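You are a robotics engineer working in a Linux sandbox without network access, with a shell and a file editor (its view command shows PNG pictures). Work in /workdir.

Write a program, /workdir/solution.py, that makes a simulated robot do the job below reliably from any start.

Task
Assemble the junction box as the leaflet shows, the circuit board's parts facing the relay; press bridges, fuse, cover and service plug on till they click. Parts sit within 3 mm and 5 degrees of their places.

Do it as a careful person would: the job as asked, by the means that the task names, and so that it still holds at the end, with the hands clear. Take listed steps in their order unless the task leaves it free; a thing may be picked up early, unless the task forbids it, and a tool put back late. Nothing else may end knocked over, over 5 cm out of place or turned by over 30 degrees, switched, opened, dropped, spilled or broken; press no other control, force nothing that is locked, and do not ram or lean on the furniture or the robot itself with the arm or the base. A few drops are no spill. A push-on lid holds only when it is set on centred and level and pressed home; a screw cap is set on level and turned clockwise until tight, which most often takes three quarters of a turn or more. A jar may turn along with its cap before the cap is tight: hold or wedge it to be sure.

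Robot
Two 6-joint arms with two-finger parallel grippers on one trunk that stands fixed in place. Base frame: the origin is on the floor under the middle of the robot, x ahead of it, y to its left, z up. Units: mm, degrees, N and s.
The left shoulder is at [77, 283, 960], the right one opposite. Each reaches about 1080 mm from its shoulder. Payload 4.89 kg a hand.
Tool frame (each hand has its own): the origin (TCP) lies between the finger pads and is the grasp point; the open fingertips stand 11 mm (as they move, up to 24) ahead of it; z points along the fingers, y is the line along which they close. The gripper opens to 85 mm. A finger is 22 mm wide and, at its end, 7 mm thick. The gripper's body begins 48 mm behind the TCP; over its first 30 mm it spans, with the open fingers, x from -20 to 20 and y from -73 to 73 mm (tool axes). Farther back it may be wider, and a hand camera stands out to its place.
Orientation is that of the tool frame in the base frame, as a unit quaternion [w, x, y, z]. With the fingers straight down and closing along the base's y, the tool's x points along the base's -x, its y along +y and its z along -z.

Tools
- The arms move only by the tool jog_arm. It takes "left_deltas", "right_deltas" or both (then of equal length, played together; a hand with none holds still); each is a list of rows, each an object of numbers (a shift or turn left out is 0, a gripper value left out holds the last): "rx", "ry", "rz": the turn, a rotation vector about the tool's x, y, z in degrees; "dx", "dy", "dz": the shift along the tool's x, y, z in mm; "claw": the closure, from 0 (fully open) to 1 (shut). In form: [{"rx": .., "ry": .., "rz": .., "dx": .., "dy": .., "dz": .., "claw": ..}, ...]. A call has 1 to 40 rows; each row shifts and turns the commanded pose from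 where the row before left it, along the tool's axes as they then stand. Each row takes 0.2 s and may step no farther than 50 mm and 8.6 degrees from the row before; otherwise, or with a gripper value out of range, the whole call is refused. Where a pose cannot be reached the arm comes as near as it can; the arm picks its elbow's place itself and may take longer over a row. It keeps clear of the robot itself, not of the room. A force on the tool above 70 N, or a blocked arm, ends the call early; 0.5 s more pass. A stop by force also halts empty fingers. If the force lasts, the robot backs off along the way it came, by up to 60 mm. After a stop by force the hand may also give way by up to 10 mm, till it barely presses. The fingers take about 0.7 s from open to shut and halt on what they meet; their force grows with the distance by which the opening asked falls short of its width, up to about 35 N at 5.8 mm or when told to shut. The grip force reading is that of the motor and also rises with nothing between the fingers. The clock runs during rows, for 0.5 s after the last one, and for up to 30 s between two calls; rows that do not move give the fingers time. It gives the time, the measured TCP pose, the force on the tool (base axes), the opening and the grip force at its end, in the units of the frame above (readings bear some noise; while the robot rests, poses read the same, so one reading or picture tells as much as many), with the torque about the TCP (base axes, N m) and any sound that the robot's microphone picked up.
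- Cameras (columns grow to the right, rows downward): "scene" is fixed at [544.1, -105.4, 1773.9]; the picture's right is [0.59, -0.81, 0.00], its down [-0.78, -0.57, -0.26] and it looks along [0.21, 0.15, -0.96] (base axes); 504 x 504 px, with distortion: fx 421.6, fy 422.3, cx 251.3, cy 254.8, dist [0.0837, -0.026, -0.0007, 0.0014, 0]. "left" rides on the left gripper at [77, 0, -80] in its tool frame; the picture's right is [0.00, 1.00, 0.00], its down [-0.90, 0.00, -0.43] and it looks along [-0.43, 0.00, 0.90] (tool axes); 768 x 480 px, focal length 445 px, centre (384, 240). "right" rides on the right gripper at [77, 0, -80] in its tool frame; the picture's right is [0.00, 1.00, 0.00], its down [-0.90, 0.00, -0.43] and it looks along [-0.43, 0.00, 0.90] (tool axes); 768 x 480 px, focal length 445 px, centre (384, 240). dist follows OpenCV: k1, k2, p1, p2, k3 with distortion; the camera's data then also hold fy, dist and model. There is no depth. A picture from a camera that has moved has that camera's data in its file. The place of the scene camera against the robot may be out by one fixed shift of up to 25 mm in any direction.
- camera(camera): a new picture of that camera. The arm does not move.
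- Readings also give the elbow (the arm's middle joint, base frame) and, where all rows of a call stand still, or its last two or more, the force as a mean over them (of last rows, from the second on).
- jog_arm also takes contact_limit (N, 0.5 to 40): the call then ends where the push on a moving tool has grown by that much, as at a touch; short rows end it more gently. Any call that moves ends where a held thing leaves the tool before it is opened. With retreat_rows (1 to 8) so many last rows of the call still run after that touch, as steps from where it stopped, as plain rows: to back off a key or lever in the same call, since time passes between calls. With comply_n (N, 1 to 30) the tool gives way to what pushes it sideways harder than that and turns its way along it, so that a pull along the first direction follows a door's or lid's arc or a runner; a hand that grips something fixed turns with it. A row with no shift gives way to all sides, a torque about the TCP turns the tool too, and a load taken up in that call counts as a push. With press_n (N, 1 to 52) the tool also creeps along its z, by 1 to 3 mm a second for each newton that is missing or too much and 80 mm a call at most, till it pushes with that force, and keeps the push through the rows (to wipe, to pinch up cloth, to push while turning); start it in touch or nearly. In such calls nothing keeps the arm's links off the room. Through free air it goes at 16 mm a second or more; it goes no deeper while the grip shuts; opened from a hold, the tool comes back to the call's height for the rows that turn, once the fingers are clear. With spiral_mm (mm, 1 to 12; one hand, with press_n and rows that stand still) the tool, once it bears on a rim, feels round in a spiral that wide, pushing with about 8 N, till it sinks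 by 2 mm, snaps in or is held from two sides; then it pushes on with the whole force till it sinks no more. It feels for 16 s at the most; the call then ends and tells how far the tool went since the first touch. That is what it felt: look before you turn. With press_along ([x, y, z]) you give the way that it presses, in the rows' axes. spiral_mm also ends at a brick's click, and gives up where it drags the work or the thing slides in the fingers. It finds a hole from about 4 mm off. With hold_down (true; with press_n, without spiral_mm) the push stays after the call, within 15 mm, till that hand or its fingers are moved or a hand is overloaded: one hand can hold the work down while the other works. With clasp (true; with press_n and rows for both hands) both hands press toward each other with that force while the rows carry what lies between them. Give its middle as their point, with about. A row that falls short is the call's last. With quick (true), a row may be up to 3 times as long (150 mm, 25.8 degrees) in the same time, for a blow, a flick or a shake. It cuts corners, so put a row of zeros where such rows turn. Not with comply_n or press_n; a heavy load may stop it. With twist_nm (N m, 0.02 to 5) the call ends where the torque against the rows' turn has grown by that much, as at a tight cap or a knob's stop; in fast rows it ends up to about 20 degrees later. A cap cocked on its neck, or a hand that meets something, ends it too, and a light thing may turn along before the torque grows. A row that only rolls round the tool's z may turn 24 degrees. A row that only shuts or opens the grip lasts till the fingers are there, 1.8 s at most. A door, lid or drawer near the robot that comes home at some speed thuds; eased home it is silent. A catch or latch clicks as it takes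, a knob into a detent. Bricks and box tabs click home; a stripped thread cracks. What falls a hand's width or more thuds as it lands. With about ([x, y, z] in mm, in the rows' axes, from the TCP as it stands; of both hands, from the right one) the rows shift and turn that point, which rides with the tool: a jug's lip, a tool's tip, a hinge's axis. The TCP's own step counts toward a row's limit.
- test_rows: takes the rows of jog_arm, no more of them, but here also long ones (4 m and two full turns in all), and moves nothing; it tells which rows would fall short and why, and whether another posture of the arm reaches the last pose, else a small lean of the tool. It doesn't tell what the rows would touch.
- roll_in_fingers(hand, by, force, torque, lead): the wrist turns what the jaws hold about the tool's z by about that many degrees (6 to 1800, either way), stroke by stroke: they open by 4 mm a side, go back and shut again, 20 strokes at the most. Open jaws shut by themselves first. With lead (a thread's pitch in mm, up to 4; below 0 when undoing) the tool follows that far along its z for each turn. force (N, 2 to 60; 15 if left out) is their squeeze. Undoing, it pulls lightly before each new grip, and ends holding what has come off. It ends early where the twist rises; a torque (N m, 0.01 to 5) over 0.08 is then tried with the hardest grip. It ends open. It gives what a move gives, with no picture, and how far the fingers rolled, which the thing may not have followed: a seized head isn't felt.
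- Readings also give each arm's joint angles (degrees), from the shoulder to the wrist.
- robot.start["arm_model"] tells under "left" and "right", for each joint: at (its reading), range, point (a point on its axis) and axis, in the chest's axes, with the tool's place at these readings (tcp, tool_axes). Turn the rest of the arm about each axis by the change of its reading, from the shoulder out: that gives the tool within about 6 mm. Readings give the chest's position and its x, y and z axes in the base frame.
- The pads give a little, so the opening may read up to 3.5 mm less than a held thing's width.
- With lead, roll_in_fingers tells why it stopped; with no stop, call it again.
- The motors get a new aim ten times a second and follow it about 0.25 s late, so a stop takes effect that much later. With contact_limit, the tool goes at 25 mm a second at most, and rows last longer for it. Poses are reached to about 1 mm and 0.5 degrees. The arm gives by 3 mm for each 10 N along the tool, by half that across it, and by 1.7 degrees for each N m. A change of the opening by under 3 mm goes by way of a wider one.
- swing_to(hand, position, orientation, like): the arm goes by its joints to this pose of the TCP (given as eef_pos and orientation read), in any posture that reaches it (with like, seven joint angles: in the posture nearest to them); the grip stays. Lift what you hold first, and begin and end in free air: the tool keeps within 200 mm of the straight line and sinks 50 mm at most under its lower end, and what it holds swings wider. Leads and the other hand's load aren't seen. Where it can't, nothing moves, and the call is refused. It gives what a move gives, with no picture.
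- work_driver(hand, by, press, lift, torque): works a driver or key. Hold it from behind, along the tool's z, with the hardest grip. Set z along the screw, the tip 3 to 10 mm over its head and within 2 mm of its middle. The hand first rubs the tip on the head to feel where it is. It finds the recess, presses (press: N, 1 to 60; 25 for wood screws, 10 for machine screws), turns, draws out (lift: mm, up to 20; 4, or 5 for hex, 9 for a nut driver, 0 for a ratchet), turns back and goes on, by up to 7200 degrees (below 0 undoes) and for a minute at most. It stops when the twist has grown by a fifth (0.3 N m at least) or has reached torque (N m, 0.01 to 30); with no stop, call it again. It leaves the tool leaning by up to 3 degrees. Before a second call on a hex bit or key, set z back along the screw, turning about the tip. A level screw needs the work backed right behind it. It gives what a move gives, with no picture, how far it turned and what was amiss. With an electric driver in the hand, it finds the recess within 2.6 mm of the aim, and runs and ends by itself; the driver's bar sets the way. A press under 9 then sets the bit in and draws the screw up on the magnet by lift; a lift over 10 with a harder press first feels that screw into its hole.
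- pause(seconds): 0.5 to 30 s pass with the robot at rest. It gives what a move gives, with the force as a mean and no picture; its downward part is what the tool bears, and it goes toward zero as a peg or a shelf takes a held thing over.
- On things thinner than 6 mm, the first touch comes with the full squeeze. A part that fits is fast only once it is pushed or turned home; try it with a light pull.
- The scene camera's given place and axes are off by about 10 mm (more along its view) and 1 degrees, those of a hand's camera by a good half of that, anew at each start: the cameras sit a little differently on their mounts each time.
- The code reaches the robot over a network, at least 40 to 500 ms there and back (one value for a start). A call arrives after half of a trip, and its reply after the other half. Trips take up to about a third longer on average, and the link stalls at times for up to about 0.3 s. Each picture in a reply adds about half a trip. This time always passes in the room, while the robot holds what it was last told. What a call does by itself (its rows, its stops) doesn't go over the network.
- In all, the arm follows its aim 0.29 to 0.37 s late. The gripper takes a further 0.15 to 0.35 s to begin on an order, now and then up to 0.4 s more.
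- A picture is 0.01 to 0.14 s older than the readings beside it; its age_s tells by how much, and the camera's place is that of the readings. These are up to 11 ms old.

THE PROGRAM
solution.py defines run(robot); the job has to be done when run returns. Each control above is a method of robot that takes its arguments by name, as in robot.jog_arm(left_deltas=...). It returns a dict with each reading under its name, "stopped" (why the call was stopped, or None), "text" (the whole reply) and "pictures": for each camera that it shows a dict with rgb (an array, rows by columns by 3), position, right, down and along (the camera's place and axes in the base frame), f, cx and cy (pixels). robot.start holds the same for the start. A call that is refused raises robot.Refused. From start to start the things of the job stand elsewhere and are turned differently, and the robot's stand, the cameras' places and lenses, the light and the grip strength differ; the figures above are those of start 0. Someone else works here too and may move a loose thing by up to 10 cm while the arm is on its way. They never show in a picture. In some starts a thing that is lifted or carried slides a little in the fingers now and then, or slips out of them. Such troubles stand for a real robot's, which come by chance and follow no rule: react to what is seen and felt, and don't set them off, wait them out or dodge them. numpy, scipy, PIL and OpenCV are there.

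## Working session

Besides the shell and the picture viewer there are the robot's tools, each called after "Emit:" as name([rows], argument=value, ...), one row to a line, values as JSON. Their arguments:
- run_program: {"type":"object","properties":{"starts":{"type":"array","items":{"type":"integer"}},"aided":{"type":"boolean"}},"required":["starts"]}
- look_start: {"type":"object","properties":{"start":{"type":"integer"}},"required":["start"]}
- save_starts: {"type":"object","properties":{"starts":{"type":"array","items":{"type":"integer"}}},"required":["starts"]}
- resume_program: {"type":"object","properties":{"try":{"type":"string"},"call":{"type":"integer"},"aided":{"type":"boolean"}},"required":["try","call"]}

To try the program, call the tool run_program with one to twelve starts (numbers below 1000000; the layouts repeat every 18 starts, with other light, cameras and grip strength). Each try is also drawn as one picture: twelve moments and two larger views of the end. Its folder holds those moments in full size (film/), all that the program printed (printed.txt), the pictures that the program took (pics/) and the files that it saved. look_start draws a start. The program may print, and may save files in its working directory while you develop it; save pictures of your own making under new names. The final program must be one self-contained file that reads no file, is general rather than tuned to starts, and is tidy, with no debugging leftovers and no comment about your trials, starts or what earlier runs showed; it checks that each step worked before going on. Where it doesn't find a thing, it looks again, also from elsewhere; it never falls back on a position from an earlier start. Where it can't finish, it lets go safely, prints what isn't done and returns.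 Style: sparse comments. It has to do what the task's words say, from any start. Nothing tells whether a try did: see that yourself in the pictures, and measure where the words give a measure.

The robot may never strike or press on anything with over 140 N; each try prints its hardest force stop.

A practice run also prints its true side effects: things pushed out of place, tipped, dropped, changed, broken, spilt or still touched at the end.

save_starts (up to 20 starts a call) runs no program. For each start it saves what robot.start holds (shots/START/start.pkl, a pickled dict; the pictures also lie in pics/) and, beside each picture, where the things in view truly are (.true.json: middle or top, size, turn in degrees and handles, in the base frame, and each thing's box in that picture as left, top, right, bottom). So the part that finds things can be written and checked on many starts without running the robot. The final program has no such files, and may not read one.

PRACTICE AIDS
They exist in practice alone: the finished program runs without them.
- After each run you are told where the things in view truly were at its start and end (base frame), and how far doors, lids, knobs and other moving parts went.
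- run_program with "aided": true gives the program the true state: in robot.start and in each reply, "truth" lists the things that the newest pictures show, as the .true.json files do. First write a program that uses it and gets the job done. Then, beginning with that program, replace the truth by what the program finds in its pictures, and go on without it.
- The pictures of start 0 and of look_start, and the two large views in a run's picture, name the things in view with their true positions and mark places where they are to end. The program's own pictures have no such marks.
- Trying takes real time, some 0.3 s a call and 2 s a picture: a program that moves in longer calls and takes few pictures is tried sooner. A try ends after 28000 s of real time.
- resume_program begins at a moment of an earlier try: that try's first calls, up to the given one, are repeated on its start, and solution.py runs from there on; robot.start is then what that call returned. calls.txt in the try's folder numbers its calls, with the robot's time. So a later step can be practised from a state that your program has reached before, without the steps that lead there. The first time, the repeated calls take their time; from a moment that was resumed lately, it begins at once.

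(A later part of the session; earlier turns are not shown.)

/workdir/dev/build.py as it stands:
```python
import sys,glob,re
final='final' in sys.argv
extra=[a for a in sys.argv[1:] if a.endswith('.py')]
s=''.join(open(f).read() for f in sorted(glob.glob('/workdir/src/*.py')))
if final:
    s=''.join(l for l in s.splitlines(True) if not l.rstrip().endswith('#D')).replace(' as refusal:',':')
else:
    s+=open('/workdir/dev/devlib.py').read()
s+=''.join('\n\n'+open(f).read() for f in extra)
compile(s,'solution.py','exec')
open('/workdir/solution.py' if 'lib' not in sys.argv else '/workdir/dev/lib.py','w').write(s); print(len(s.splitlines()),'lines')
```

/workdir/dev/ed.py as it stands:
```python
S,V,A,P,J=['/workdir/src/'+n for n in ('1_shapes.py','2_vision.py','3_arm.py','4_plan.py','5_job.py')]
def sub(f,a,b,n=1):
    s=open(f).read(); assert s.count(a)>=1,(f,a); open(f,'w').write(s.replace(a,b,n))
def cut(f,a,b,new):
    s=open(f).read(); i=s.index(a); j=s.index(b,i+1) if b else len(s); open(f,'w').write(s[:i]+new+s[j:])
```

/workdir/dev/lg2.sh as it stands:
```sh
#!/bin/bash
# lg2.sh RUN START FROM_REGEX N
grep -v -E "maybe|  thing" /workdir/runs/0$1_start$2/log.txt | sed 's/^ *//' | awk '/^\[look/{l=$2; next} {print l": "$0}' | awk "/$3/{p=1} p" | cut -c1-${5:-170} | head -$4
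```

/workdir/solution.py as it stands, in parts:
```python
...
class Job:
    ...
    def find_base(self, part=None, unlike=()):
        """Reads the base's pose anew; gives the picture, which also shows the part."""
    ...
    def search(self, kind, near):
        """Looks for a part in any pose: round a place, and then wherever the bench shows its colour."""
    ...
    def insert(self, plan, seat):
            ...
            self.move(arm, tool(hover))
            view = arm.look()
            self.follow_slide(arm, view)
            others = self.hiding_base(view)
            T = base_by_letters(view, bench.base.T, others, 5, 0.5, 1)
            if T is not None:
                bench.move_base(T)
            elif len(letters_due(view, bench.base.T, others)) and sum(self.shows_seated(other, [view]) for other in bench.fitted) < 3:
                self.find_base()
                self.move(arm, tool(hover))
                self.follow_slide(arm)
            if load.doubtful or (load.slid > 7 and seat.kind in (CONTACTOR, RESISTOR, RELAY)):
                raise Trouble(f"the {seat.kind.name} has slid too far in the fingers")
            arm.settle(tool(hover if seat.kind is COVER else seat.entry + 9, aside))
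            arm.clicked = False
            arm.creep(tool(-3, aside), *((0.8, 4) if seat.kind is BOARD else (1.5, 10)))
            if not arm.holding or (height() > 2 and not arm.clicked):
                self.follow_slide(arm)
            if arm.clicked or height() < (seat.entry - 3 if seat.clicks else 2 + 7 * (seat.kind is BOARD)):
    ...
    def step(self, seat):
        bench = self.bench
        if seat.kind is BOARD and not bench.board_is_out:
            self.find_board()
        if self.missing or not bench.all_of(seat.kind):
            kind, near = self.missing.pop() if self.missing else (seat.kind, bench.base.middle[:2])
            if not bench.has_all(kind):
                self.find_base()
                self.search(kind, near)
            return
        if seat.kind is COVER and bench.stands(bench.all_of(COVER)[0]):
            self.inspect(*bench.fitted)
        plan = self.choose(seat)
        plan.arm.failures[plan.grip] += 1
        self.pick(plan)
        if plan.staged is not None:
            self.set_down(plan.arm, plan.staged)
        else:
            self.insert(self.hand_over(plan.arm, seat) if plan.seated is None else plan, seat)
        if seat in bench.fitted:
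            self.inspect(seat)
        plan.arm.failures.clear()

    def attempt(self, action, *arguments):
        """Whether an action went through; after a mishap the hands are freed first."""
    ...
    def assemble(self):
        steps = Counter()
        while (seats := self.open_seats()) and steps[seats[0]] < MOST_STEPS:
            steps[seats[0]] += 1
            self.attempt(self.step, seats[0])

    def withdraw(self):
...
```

View /workdir/tmp/a.png

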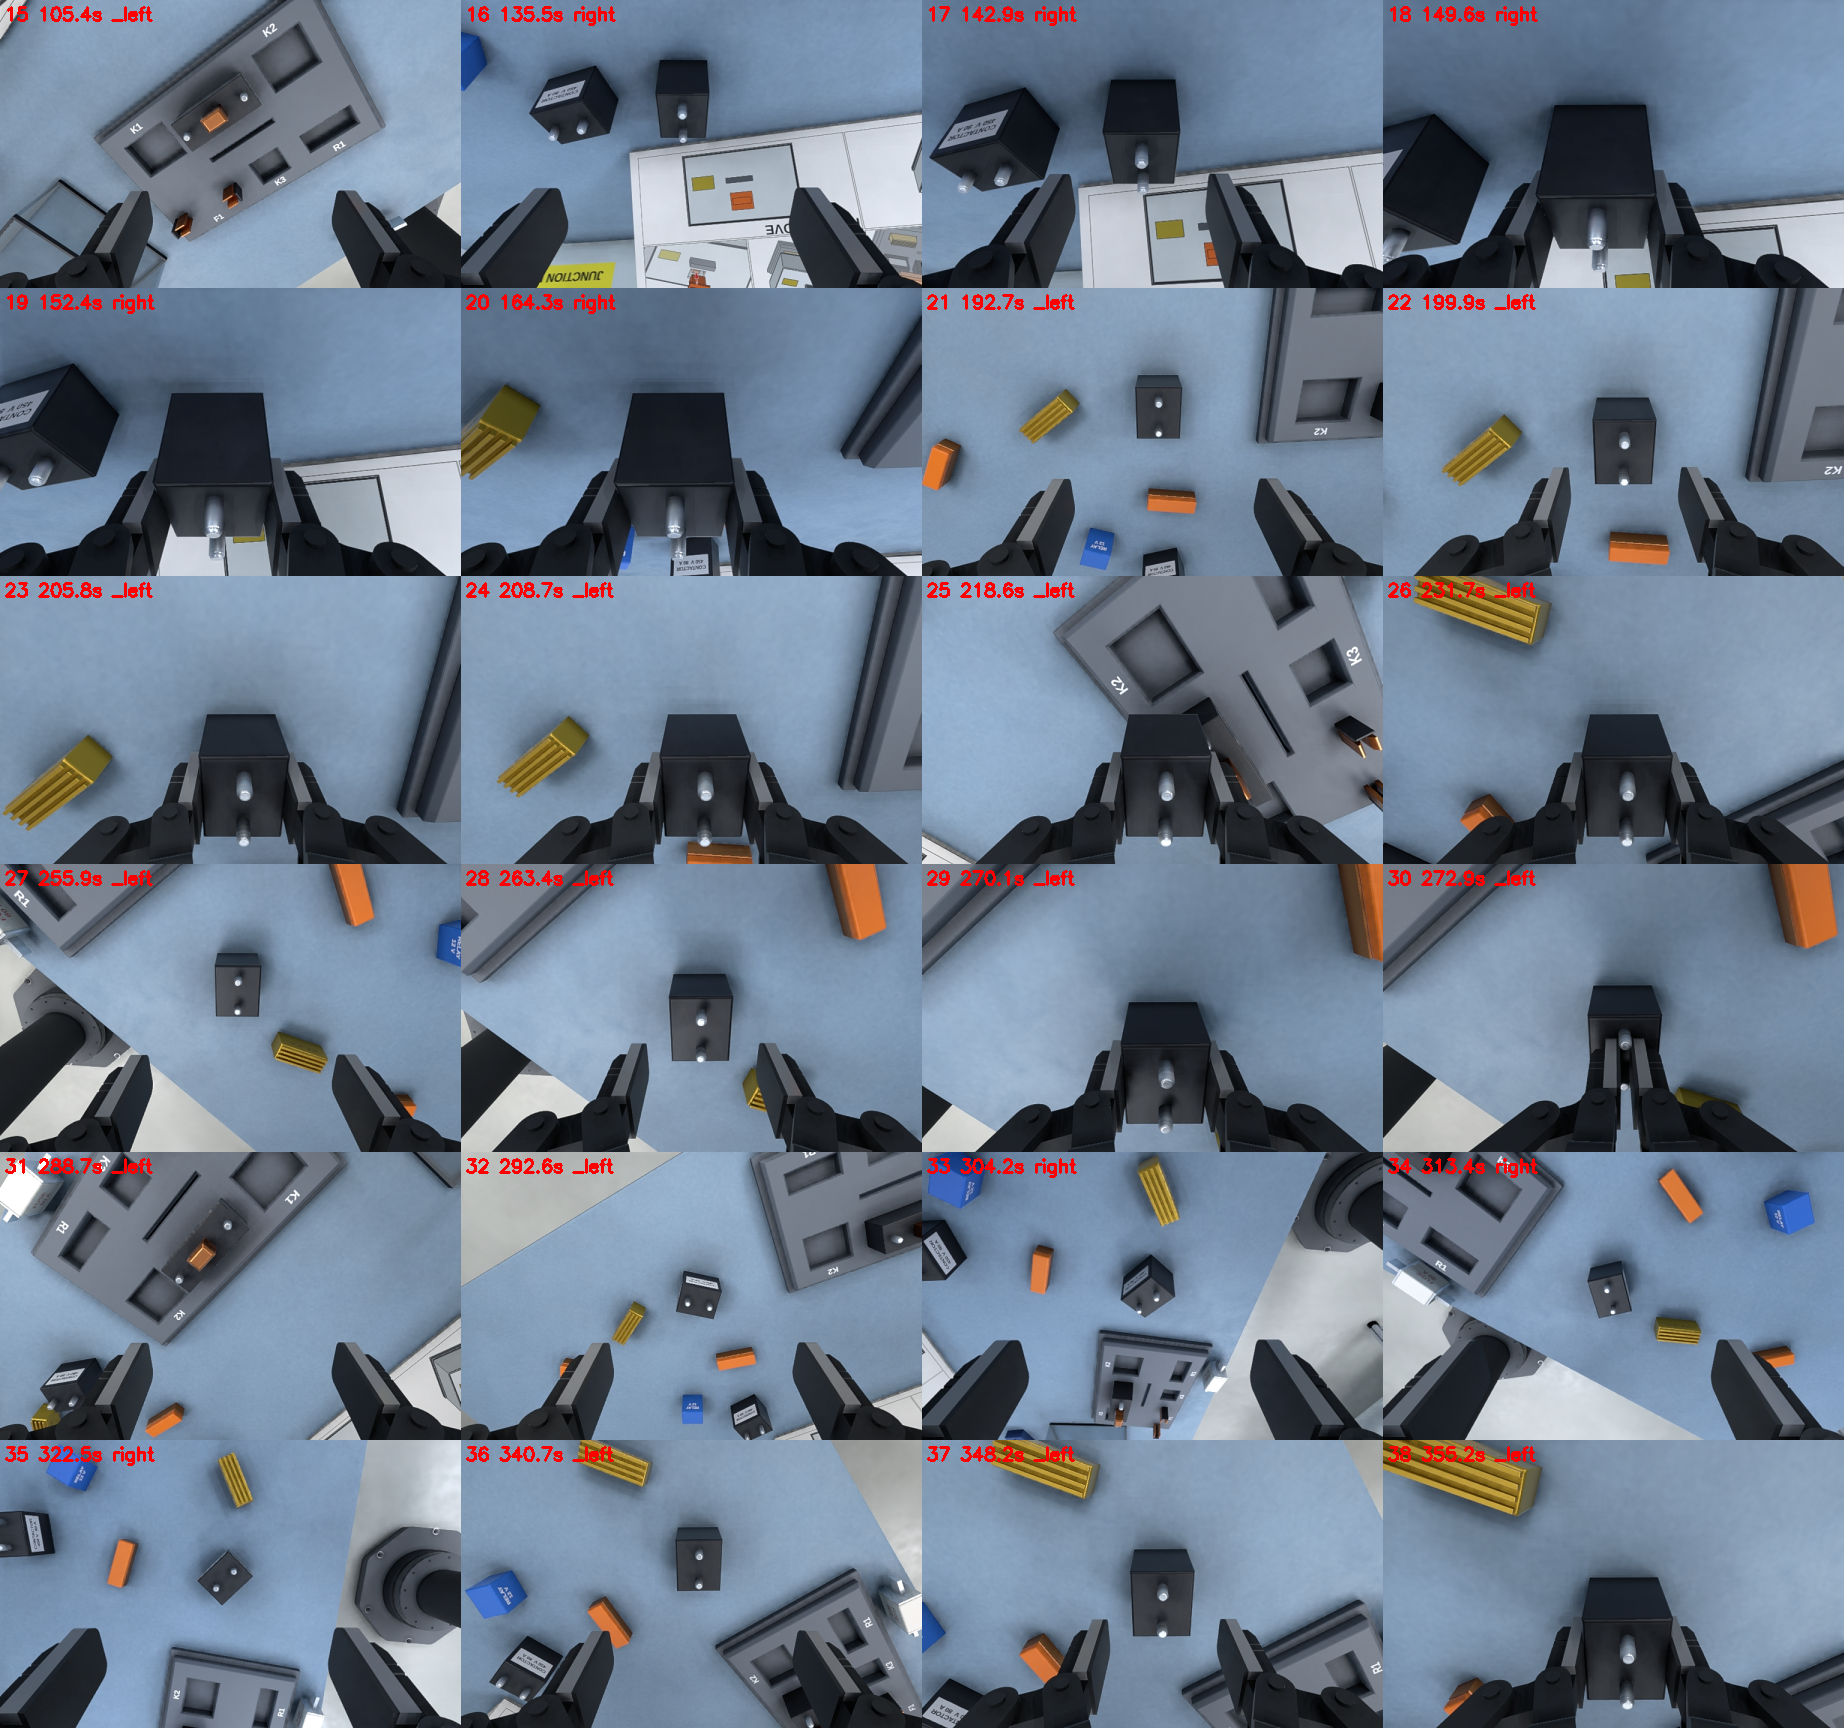

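```bash
cd /workdir && PYTHONPATH=dev python3 - <<'E'
from ed import *
sub(J,"""                self.find_base()
                self.search(kind, near)
""","""                self.search(kind, near)
""")
sub(J,"""            self.attempt(self.step, seats[0])
""","""            if not self.attempt(self.step, seats[0]):
                any(self.attempt(self.find_base) for _ in range(2))
""")
E
python3 dev/build.py
```

```text
2227 lines
```

Emit:
run_program(starts=[407,410,411], aided=true)

```text
start 407: the program ran to its end; ended at 900 s after 348 calls; force stops 0; side effects: none; picture: runs/042_start407/film.png
truly, at the start (base frame, mm): junction box base middle [779.0, -53.0, 775.0], turned -112.0 degrees; black contactor middle [612.0, -389.0, 766.0], turned 8.0 degrees; black contactor middle [587.0, -521.0, 766.0], turned -43.0 degrees; blue relay middle [584.0, 77.0, 757.0], turned -164.0 degrees; gold resistor middle [560.0, -2.0, 754.0], turned 145.0 degrees; green circuit board middle [865.0, 181.0, 771.0], turned -96.0 degrees; white fuse middle [774.0, -287.0, 755.0], turned -98.0 degrees; copper bridge middle [837.0, -297.0, 749.0], turned -26.0 degrees; copper bridge middle [615.0, -65.0, 749.0], turned -18.0 degrees; clear cover middle [724.0, 258.0, 783.0], turned -84.0 degrees; orange service plug middle [570.0, 176.0, 765.0], turned 15.0 degrees
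truly, at the end (base frame, mm): junction box base middle [779.0, -55.0, 775.0], turned -112.0 degrees; black contactor middle [840.0, 1.0, 774.0], turned 68.0 degrees; black contactor middle [783.0, -138.0, 774.0], turned 68.0 degrees; blue relay middle [735.0, -46.0, 765.0], turned -112.0 degrees; gold resistor middle [710.0, -109.0, 762.0], turned -112.0 degrees; green circuit board middle [770.0, -52.0, 775.0], turned -112.0 degrees; white fuse middle [765.0, 26.0, 775.0], turned -112.0 degrees; copper bridge middle [828.0, -26.0, 800.0], turned 68.0 degrees; copper bridge middle [794.0, -110.0, 800.0], turned 68.0 degrees; clear cover middle [779.0, -55.0, 792.0], turned -112.0 degrees; orange service plug middle [811.0, -68.0, 815.0], turned 68.0 degrees
Mishap: the circuit board is not in its seat
The junction box is assembled.

start 410: the program ran to its end; ended at 1320 s after 460 calls; force stops 0; side effects: none; picture: runs/042_start410/film.png
truly, at the start (base frame, mm): junction box base middle [824.0, 112.0, 775.0], turned -98.0 degrees; black contactor middle [973.0, -32.0, 766.0], turned 170.0 degrees; black contactor middle [966.0, -115.0, 766.0], turned 98.0 degrees; blue relay middle [914.0, -186.0, 757.0], turned 63.0 degrees; gold resistor middle [747.0, -189.0, 754.0], turned -61.0 degrees; green circuit board middle [978.0, 378.0, 771.0], turned -75.0 degrees; white fuse middle [632.0, 80.0, 755.0], turned -99.0 degrees; copper bridge middle [783.0, -318.0, 749.0], turned -40.0 degrees; copper bridge middle [864.0, -93.0, 749.0], turned -104.0 degrees; clear cover middle [834.0, 415.0, 783.0], turned -88.0 degrees; orange service plug middle [673.0, 417.0, 765.0], turned -106.0 degrees
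truly, at the end (base frame, mm): junction box base middle [774.0, 149.0, 775.0], turned -97.0 degrees; black contactor middle [818.0, 219.0, 774.0], turned -97.0 degrees; black contactor middle [801.0, 71.0, 774.0], turned 84.0 degrees; blue relay middle [730.0, 146.0, 765.0], turned 83.0 degrees; gold resistor middle [722.0, 80.0, 762.0], turned -96.0 degrees; green circuit board middle [765.0, 150.0, 775.0], turned -97.0 degrees; white fuse middle [739.0, 224.0, 775.0], turned -97.0 degrees; copper bridge middle [804.0, 100.0, 800.0], turned 84.0 degrees; copper bridge middle [815.0, 190.0, 800.0], turned 83.0 degrees; clear cover middle [774.0, 149.0, 792.0], turned -97.0 degrees; orange service plug middle [809.0, 145.0, 815.0], turned 84.0 degrees
Mishap: the contactor slipped out
Mishap: the bridge slipped out
Mishap: the service plug slipped out
The junction box is assembled.

start 411: the program ran to its end; ended at 971 s after 333 calls; force stops 0; side effects: none; picture: runs/042_start411/film.png
truly, at the start (base frame, mm): junction box base middle [751.0, 37.0, 775.0], turned -22.0 degrees; black contactor middle [876.0, -202.0, 766.0], turned 74.0 degrees; black contactor middle [767.0, -327.0, 766.0], turned -66.0 degrees; blue relay middle [639.0, -253.0, 757.0], turned 160.0 degrees; gold resistor middle [627.0, -386.0, 754.0], turned 146.0 degrees; green circuit board middle [910.0, 317.0, 771.0], turned -95.0 degrees; white fuse middle [583.0, -164.0, 755.0], turned -106.0 degrees; copper bridge middle [797.0, -170.0, 749.0], turned 144.0 degrees; copper bridge middle [696.0, -259.0, 749.0], turned 47.0 degrees; clear cover middle [711.0, 330.0, 783.0], turned 90.0 degrees; orange service plug middle [558.0, -33.0, 765.0], turned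 -29.0 degrees
truly, at the end (base frame, mm): junction box base middle [752.0, 37.0, 775.0], turned -22.0 degrees; black contactor middle [835.0, 42.0, 774.0], turned -22.0 degrees; black contactor middle [696.0, 98.0, 774.0], turned -22.0 degrees; blue relay middle [743.0, -6.0, 765.0], turned 158.0 degrees; gold resistor middle [805.0, -31.0, 762.0], turned 158.0 degrees; green circuit board middle [748.0, 29.0, 775.0], turned -22.0 degrees; white fuse middle [671.0, 23.0, 776.0], turned -22.0 degrees; copper bridge middle [723.0, 87.0, 800.0], turned 158.0 degrees; copper bridge middle [807.0, 52.0, 800.0], turned -22.0 degrees; clear cover middle [752.0, 37.0, 792.0], turned -22.0 degrees; orange service plug middle [765.0, 69.0, 815.0], turned -22.0 degrees
Mishap: the fuse is not where it was
Mishap: the resistor slipped out
The junction box is assembled.
```

```bash
cd /workdir; dev/lg2.sh 42 407 'circuit board left grip' 60 170; echo; dev/lg2.sh 42 410 '.' 400 150 | grep -E "base|TROUBLE|grip" | head -30
```

```text
76: circuit board left grip 0 direct [869.3 179.9 744.5 -95.9   0.    3. ]
77: measured [869.4 179.8 744.5 -95.8   0.    3. ] share 0.71 moved [ 0.   0.2 -0.1  0.   0.   0. ]
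77: measured [869.5 180.3 743.1 -95.8   0.8   3.1] share 0.65 moved [-0.4  0.1 -1.4 -0.   0.8  0.1]
78: measured [870.  180.  743.5 -95.8   0.8   3.1] share 0.83 moved [ 0.2  0.5  0.3  0.   0.1 -0. ]
78: measured [869.  180.2 742.4 -95.9   1.    2.1] share 0.63 moved [ 0.1 -0.6 -0.7 -0.1  0.3 -1. ]
78: gap 1.4 force [-0.2 -0.2  0.4] off [-0.7 -0.4 -1.4  0.2 -0.3  0. ]
79: lifted None 1.4 [-0.6  0.1  0.1]
80: hold 0.0 0.9 [0.9] TRUE [-0.2  1.1  1.8] tilt 2
81: hold 6.0 0.83 [0.05] TRUE [-0.8 -0.3 -5.7] tilt 4
81: hover base [ 0.1 -0.4  0.  -0.1  0.   0. ] 1
81: down [-0.4  0.6  8.2  0.2  0.2  0. ] [-0.6  0.7  1.2] 1.4 22 (left hand): the force on the tool ch 
82: hold 0.0 0.83 [0.83] TRUE [-0.9  0.2  0.2] tilt 4
82: rocked 15.3 [ 0.9 15.2 77.7] 7.6 53.5 [-0.4  1.  -0.3] False
82: rocked -2.9 [ 0.7 -2.4 78.3] 7.6 53.5 [-0.1 -0.2 -0.4] False
83: base [-0.1 -0.2  0.  -0.1  0.   0. ] 3
84: base [ 0.  -0.1  0.   0.1  0.   0. ] 3
84: seated circuit board [-0.4 -1.6  0.4 -0.  -0.  -8.1] 0.21 TRUE [2.7 1.4 5.1] tilt 10 2
85: base [ 0.3  0.3  0.  -0.2  0.   0. ] 3
85: seated circuit board [-0.7 -1.2  0.2  0.1 -0.  -6.7] 0.24 TRUE [2.5 1.7 5.1] tilt 10 3
86: base [-0.2 -0.2  0.   0.   0.   0. ] 3
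86: seated circuit board [-0.7 -1.1  0.3  0.1 -0.  -6.9] 0.24 TRUE [2.7 1.5 5.1] tilt 10 4
86: TROUBLE the circuit board is not in its seat
87: base [0.1 0.  0.  0.  0.  0. ] 3
91: made out (array([772.45, -51.51, 777.98]), array([ 774.4,  -57.1,  751. , -110.8,   -9.5,    1.6]), 0.8) TRUE [([772.0, -50.0, 781.0], -111.0, 10)]
91: way round [1. 0. 0. 0.]
91: circuit board right grip 0 direct [ 774.4  -57.1  751.  -110.8   -9.5    1.6]
92: measured [ 774.6  -56.5  751.1 -110.3   -9.5    0.3] share 0.83 moved [-0.5 -0.1  0.2  0.5  0.  -1.2]
92: measured [ 774.6  -57.1  751.  -110.9   -9.4    1.7] share 0.8 moved [-0.1  0.2  0.  -0.1  0.1  0.1]
93: measured [ 774.9  -56.2  751.5 -110.4   -9.3    0.8] share 0.79 moved [-0.8 -0.   0.6  0.5  0.2 -0.9]
93: measured [ 774.5  -56.9  751.4 -111.    -9.4    1.2] share 0.74 moved [-0.  -0.1  0.4 -0.1  0.  -0.6]
93: gap 1.4 force [-3.9  1.8  2.2] off [-0.   0.6 -0.1  0.1  0.1 -0.3]
94: lifted None 1.4 [-0.4 -0.1 -1. ]
95: hold 12.0 0.61 [0.47] TRUE [-0.   1.3  2.5] tilt 10
96: hold 3.0 0.16 [0.16] TRUE [-0.2  0.8  2.6] tilt 0
96: hover base [-0.   0.8  0.   0.2  0.   0. ] 1
96: down [-0.6 -0.3 -2.8 -0.2  0.4 -0.1] [2.  2.6 1.7] 1.4  
96: rocked 10.7 [ 2.2  9.2 59.8] 7.4 35.4 [-1.7  0.8  0.3] True
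96: rocked -2.8 [ 2.7 -2.2 59.5] 7.4 35.4 [ 0.8 -0.3  0.5] False
97: base [-0.2 -0.   0.   0.1  0.   0. ] 3
98: base [ 0.3  0.1  0.  -0.1  0.   0. ] 3
98: seated circuit board [ 0.3  0.8 -0.2 -0.4  0.1  1.5] 0.89 TRUE [-0.1 -0.  -0.9] tilt 1 2
98: way round [0.92 0.   0.   0.  ]
99: base [-0.4 -0.1  0.   0.1  0.   0. ] 3
100: base [ 0.   0.1  0.  -0.1  0.   0. ] 3
100: seated circuit board [ 0.5  0.7 -0.3 -0.4  0.1  1.4] 0.9 TRUE [-0.3 -0.3 -0.9] tilt 1 2
100: way round [0.93 0.   0.   0.  ]
100: seated contactor K1 [-0.2 -0.4 -0.4 -0.2 -0.1 -0. ] 1.0 TRUE [ 0.3 -0.1 -1. ] tilt 0 2
100: rival [-0.  -0.7 -0.6 -0.3 -0.1 -0.3] 1.0
100: seated contactor K2 [ 0.2  0.1 -0.3  0.  -0.  -0.1] 0.93 TRUE [-0.4 -0.1 -1. ] tilt 0 2
100: rival [ 0.3  0.2 -0.6 -0.1 -0.3 -0.2] 0.93
100: seated bridge at K1 [-0.2  0.3 -0.2 -0.1  0.   0.1] 0.96 TRUE [-0.6  0.3  0.2] tilt 0 2
100: seated bridge at K2 [-0.   0.3 -0.3 -0.1  0.   0.1] 0.98 TRUE [-0.4  0.6  0.2] tilt 0 2
100: seated fuse [ 0.  -0.6 -0.6 -0.2  0.2 -0.4] 0.88 TRUE [ 0.4 -0.1 -0.5] tilt 0 2
100: seated resistor [ 0.2  0.8 -0.5 -0.   0.  -0.2] 0.9 TRUE [-0.1 -0.8 -0.5] tilt 0 2
100: rival [ 0.5  0.1 -0.7 -0.1 -0.4 -2.2] 0.95
100: seated relay [-0.2 -0.5  0.  -0.1 -0.1  0.1] 0.83 TRUE [-0.3  0.2 -0.5] tilt 0 2
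100: rival [-0.2 -0.6 -0.2 -0.1 -0.4  0.3] 0.85
100: cover left grip 0 direct [726.5 255.3 740.5 -84.    0.    0. ]
101: measured [724.1 257.3 740.5 -83.7   0.    0. ] share 0.87 moved [-0.3 -0.5  0.   0.3  0.   0. ]
101: measured [724.1 257.3 740.5 -83.7   0.    0. ] share 0.87 moved [-0.3 -0.5  0.   0.3  0.   0. ]

15: contactor K1 right grip 24 staged [974.7 -31.2 741.4 171.2   0.    0. ]
20: contactor K1 left grip 0 direct [750.  -90.  741.4 171.2   0.    0. ]
24: TROUBLE the contactor slipped out
25: base [-30.3 -54.4   0.    0.9   0.    0. ] 5
29: contactor K1 left grip 0 direct [761.  -38.2 741.4  40.4   0.    0. ]
34: hover base [-0.   0.2  0.  -0.   0.   0. ] 1
35: base [0.1 0.  0.  0.1 0.  0. ] 4
36: base [-0.2  0.1  0.  -0.   0.   0. ] 5
36: contactor K2 right grip 41 staged [ 965.5 -114.5  741.4   98.6    0.     0. ]
41: contactor K2 left grip 0 direct [780.  -60.  741.4  98.6   0.    0. ]
46: hover base [ 0.2 -0.4  0.  -0.   0.   0. ] 2
47: base [-0.1  0.   0.   0.1  0.   0. ] 4
48: base [ 0.1  0.2  0.  -0.1  0.   0. ] 3
48: bridge at K1 right grip 0 staged [864.5 -92.8 741.4  76.5   0.    0. ]
53: bridge at K1 left grip 0 direct [810.  -60.  741.4  76.5   0.    0. ]
57: TROUBLE the bridge slipped out
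58: base [ 0.1 -0.1  0.  -0.   0.   0. ] 3
63: bridge at K1 left grip 100 staged [ 759.8  -30.9  761.3 -102.7    1.3  178.8]
73: bridge at K1 right grip 32 staged [ 723.4  -21.6  766.8 -109.9   89.3   -2.8]
78: bridge at K1 left grip 0 direct [ 720.   -30.   741.4 -107.1    0.     0. ]
83: hover base [-0.3  0.3  0.   0.   0.   0. ] 3
84: base [-0.2 -0.1  0.   0.1  0.   0. ] 5
84: bridge at K2 right grip 8 direct [ 785.4 -318.1  741.4  139.6    0.     0. ]
89: hover base [0.4 0.  0.  0.1 0.  0. ] 2
90: base [-0.1 -0.1  0.  -0.1  0.   0. ] 4
90: fuse left grip 0 direct [632.6  79.9 741.4  81.1   0.    0. ]
95: hover base [-0. -0.  0. -0.  0.  0.] 1
97: base [ 0.1 -0.   0.  -0.   0.   0. ] 3
97: resistor right grip 0 direct [ 748.  -189.3  741.4  118.8    0.     0. ]
102: hover base None 0
```

```bash
cd /workdir && python3 dev/build.py final && cp solution.py tmp/final_v4.py && wc -l solution.py && awk 'length>140' solution.py | wc -l && grep -n '#D\|log(' solution.py | head; diff tmp/final_v3.py solution.py; grep -n '#' solution.py | head -80
```

```text
2109 lines
2109 solution.py
0
273:        logs = np.log(cv2.GaussianBlur(self.rgb, (0, 0), 0.7) + 4)
561:    hue = (np.log(profile + 6) * hues[:, None]).sum(2)
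749:            shade = detail(np.log(view.sample(view.rgb, view.project(points)[0]) + 4) @ hue)
2056d2055
<                 self.find_base()
2091c2090,2091
<             self.attempt(self.step, seats[0])
---
>             if not self.attempt(self.step, seats[0]):
>                 any(self.attempt(self.find_base) for _ in range(2))
22:# ---------------------------------------------------------------- poses (4 x 4, mm and degrees)
77:# ---------------------------------------------------------------- shapes
80:# The way in which red, green and blue change from the surroundings into a box.
114:    outline: int = 9        # so many of the first boxes show the colour
116:    grips: tuple = ()       # (turn of the closing line from y, width, y, foot and top of the faces to hold)
173:COVER_TRIM = COVER.boxes[:6]    # label, handle and rim, which are not clear
183:# Middles of the white lettering on the base: K1, K2, F1, K3, R1.
192:    blur: float = 0.0       # how far off the pose may be
193:    views: tuple = ()       # pictures that show it as it lies now
204:    T: np.ndarray           # on the base
205:    entry: float            # the height over the seat at which the part is first guided
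222:# ---------------------------------------------------------------- pictures
473:                # A bright blade of the fuse may have been taken for a part of its body.
514:# ---------------------------------------------------------------- fitting outlines to edges
541:    # An outline against another box of the same tint does not show.
559:    # At the edge of a coloured box the hue changes too, which it does not between its faces.
664:        # Glare on the cover leaves the lettering faint.
716:# Marks on the long sides that tell top from bottom: their hue in red, green and blue, and lines (text, half length, foot, top).
754:# ---------------------------------------------------------------- parts that lie anyhow
793:        # The room beyond the bench is as grey as these, and so are the base and glare on the cover, where only contrast tells.
797:            # Its glossy faces can be as light as the base, but are then warmer.
936:# ---------------------------------------------------------------- the arms
984:    T: np.ndarray           # in the tool's frame
985:    seen: np.ndarray        # the same, as the hand's camera makes it out
986:    gap: float              # of the fingers, when they took it
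987:    opening: float          # to let go of it
988:    depth: float            # how far they then have to draw back
989:    slid: float = 0.0       # down the fingers, since then
991:    doubtful: bool = False  # it is no longer held as it was taken, and how is not known
1011:        self.aim = self.T       # the commanded pose
1015:        self.failures = Counter()   # of each grip
1159:# ---------------------------------------------------------------- what stands on the bench
1176:        self.outline = None     # corners of its top, anticlockwise
1179:        self.fitted = {}        # seat: the Thing in it
1283:# ---------------------------------------------------------------- ways through the room
1306:    # A lattice of poses: along the straight line, on many levels, and drawn in toward the shoulder.
1344:# ---------------------------------------------------------------- ways to hold a part
1346:THIN = 5.0      # narrower grips hold the board by its faces
1351:    T: np.ndarray           # the tool's pose on the part
1354:    depth: float            # how far the fingertips pass the part's nearest point
1355:    rest: np.ndarray        # how the part is set down from this grip
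1385:        # For a board that lies flat: by its connector, or by two edges where they are raised; or by any edge that stands up.
1398:        # For a part on its side or on its head: grips that turn it a quarter upward, and ones that only move it into the open.
1416:    seated: np.ndarray = None       # the part's pose on the base, if it goes straight there
1417:    staged: np.ndarray = None       # else its pose on the bench; with neither it goes to the other hand
1418:    parked: bool = False            # the board goes into its slot the wrong way round, for a better grip
1511:# ---------------------------------------------------------------- the job
1513:MOST_STEPS = 24  # for one seat
1514:SLOT = 3.6      # the width of the board's slot
1515:SAG = 30.0      # how much lower a load may hang when its hold is in doubt
1525:        self.missing = []       # (kind, where it was last known to be)
1532:    # ------------------------------------------------------------ looking round
1656:    # ------------------------------------------------------------ finding a part
1753:    # ------------------------------------------------------------ picking up
1799:        # The fingers centre the part and square it up.
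1831:        best = np.argmax(scores - 0.2 * (slides > 12))   # a long slide is rare and needs more proof
1874:    # ------------------------------------------------------------ putting down
2017:    # ------------------------------------------------------------ the steps
```

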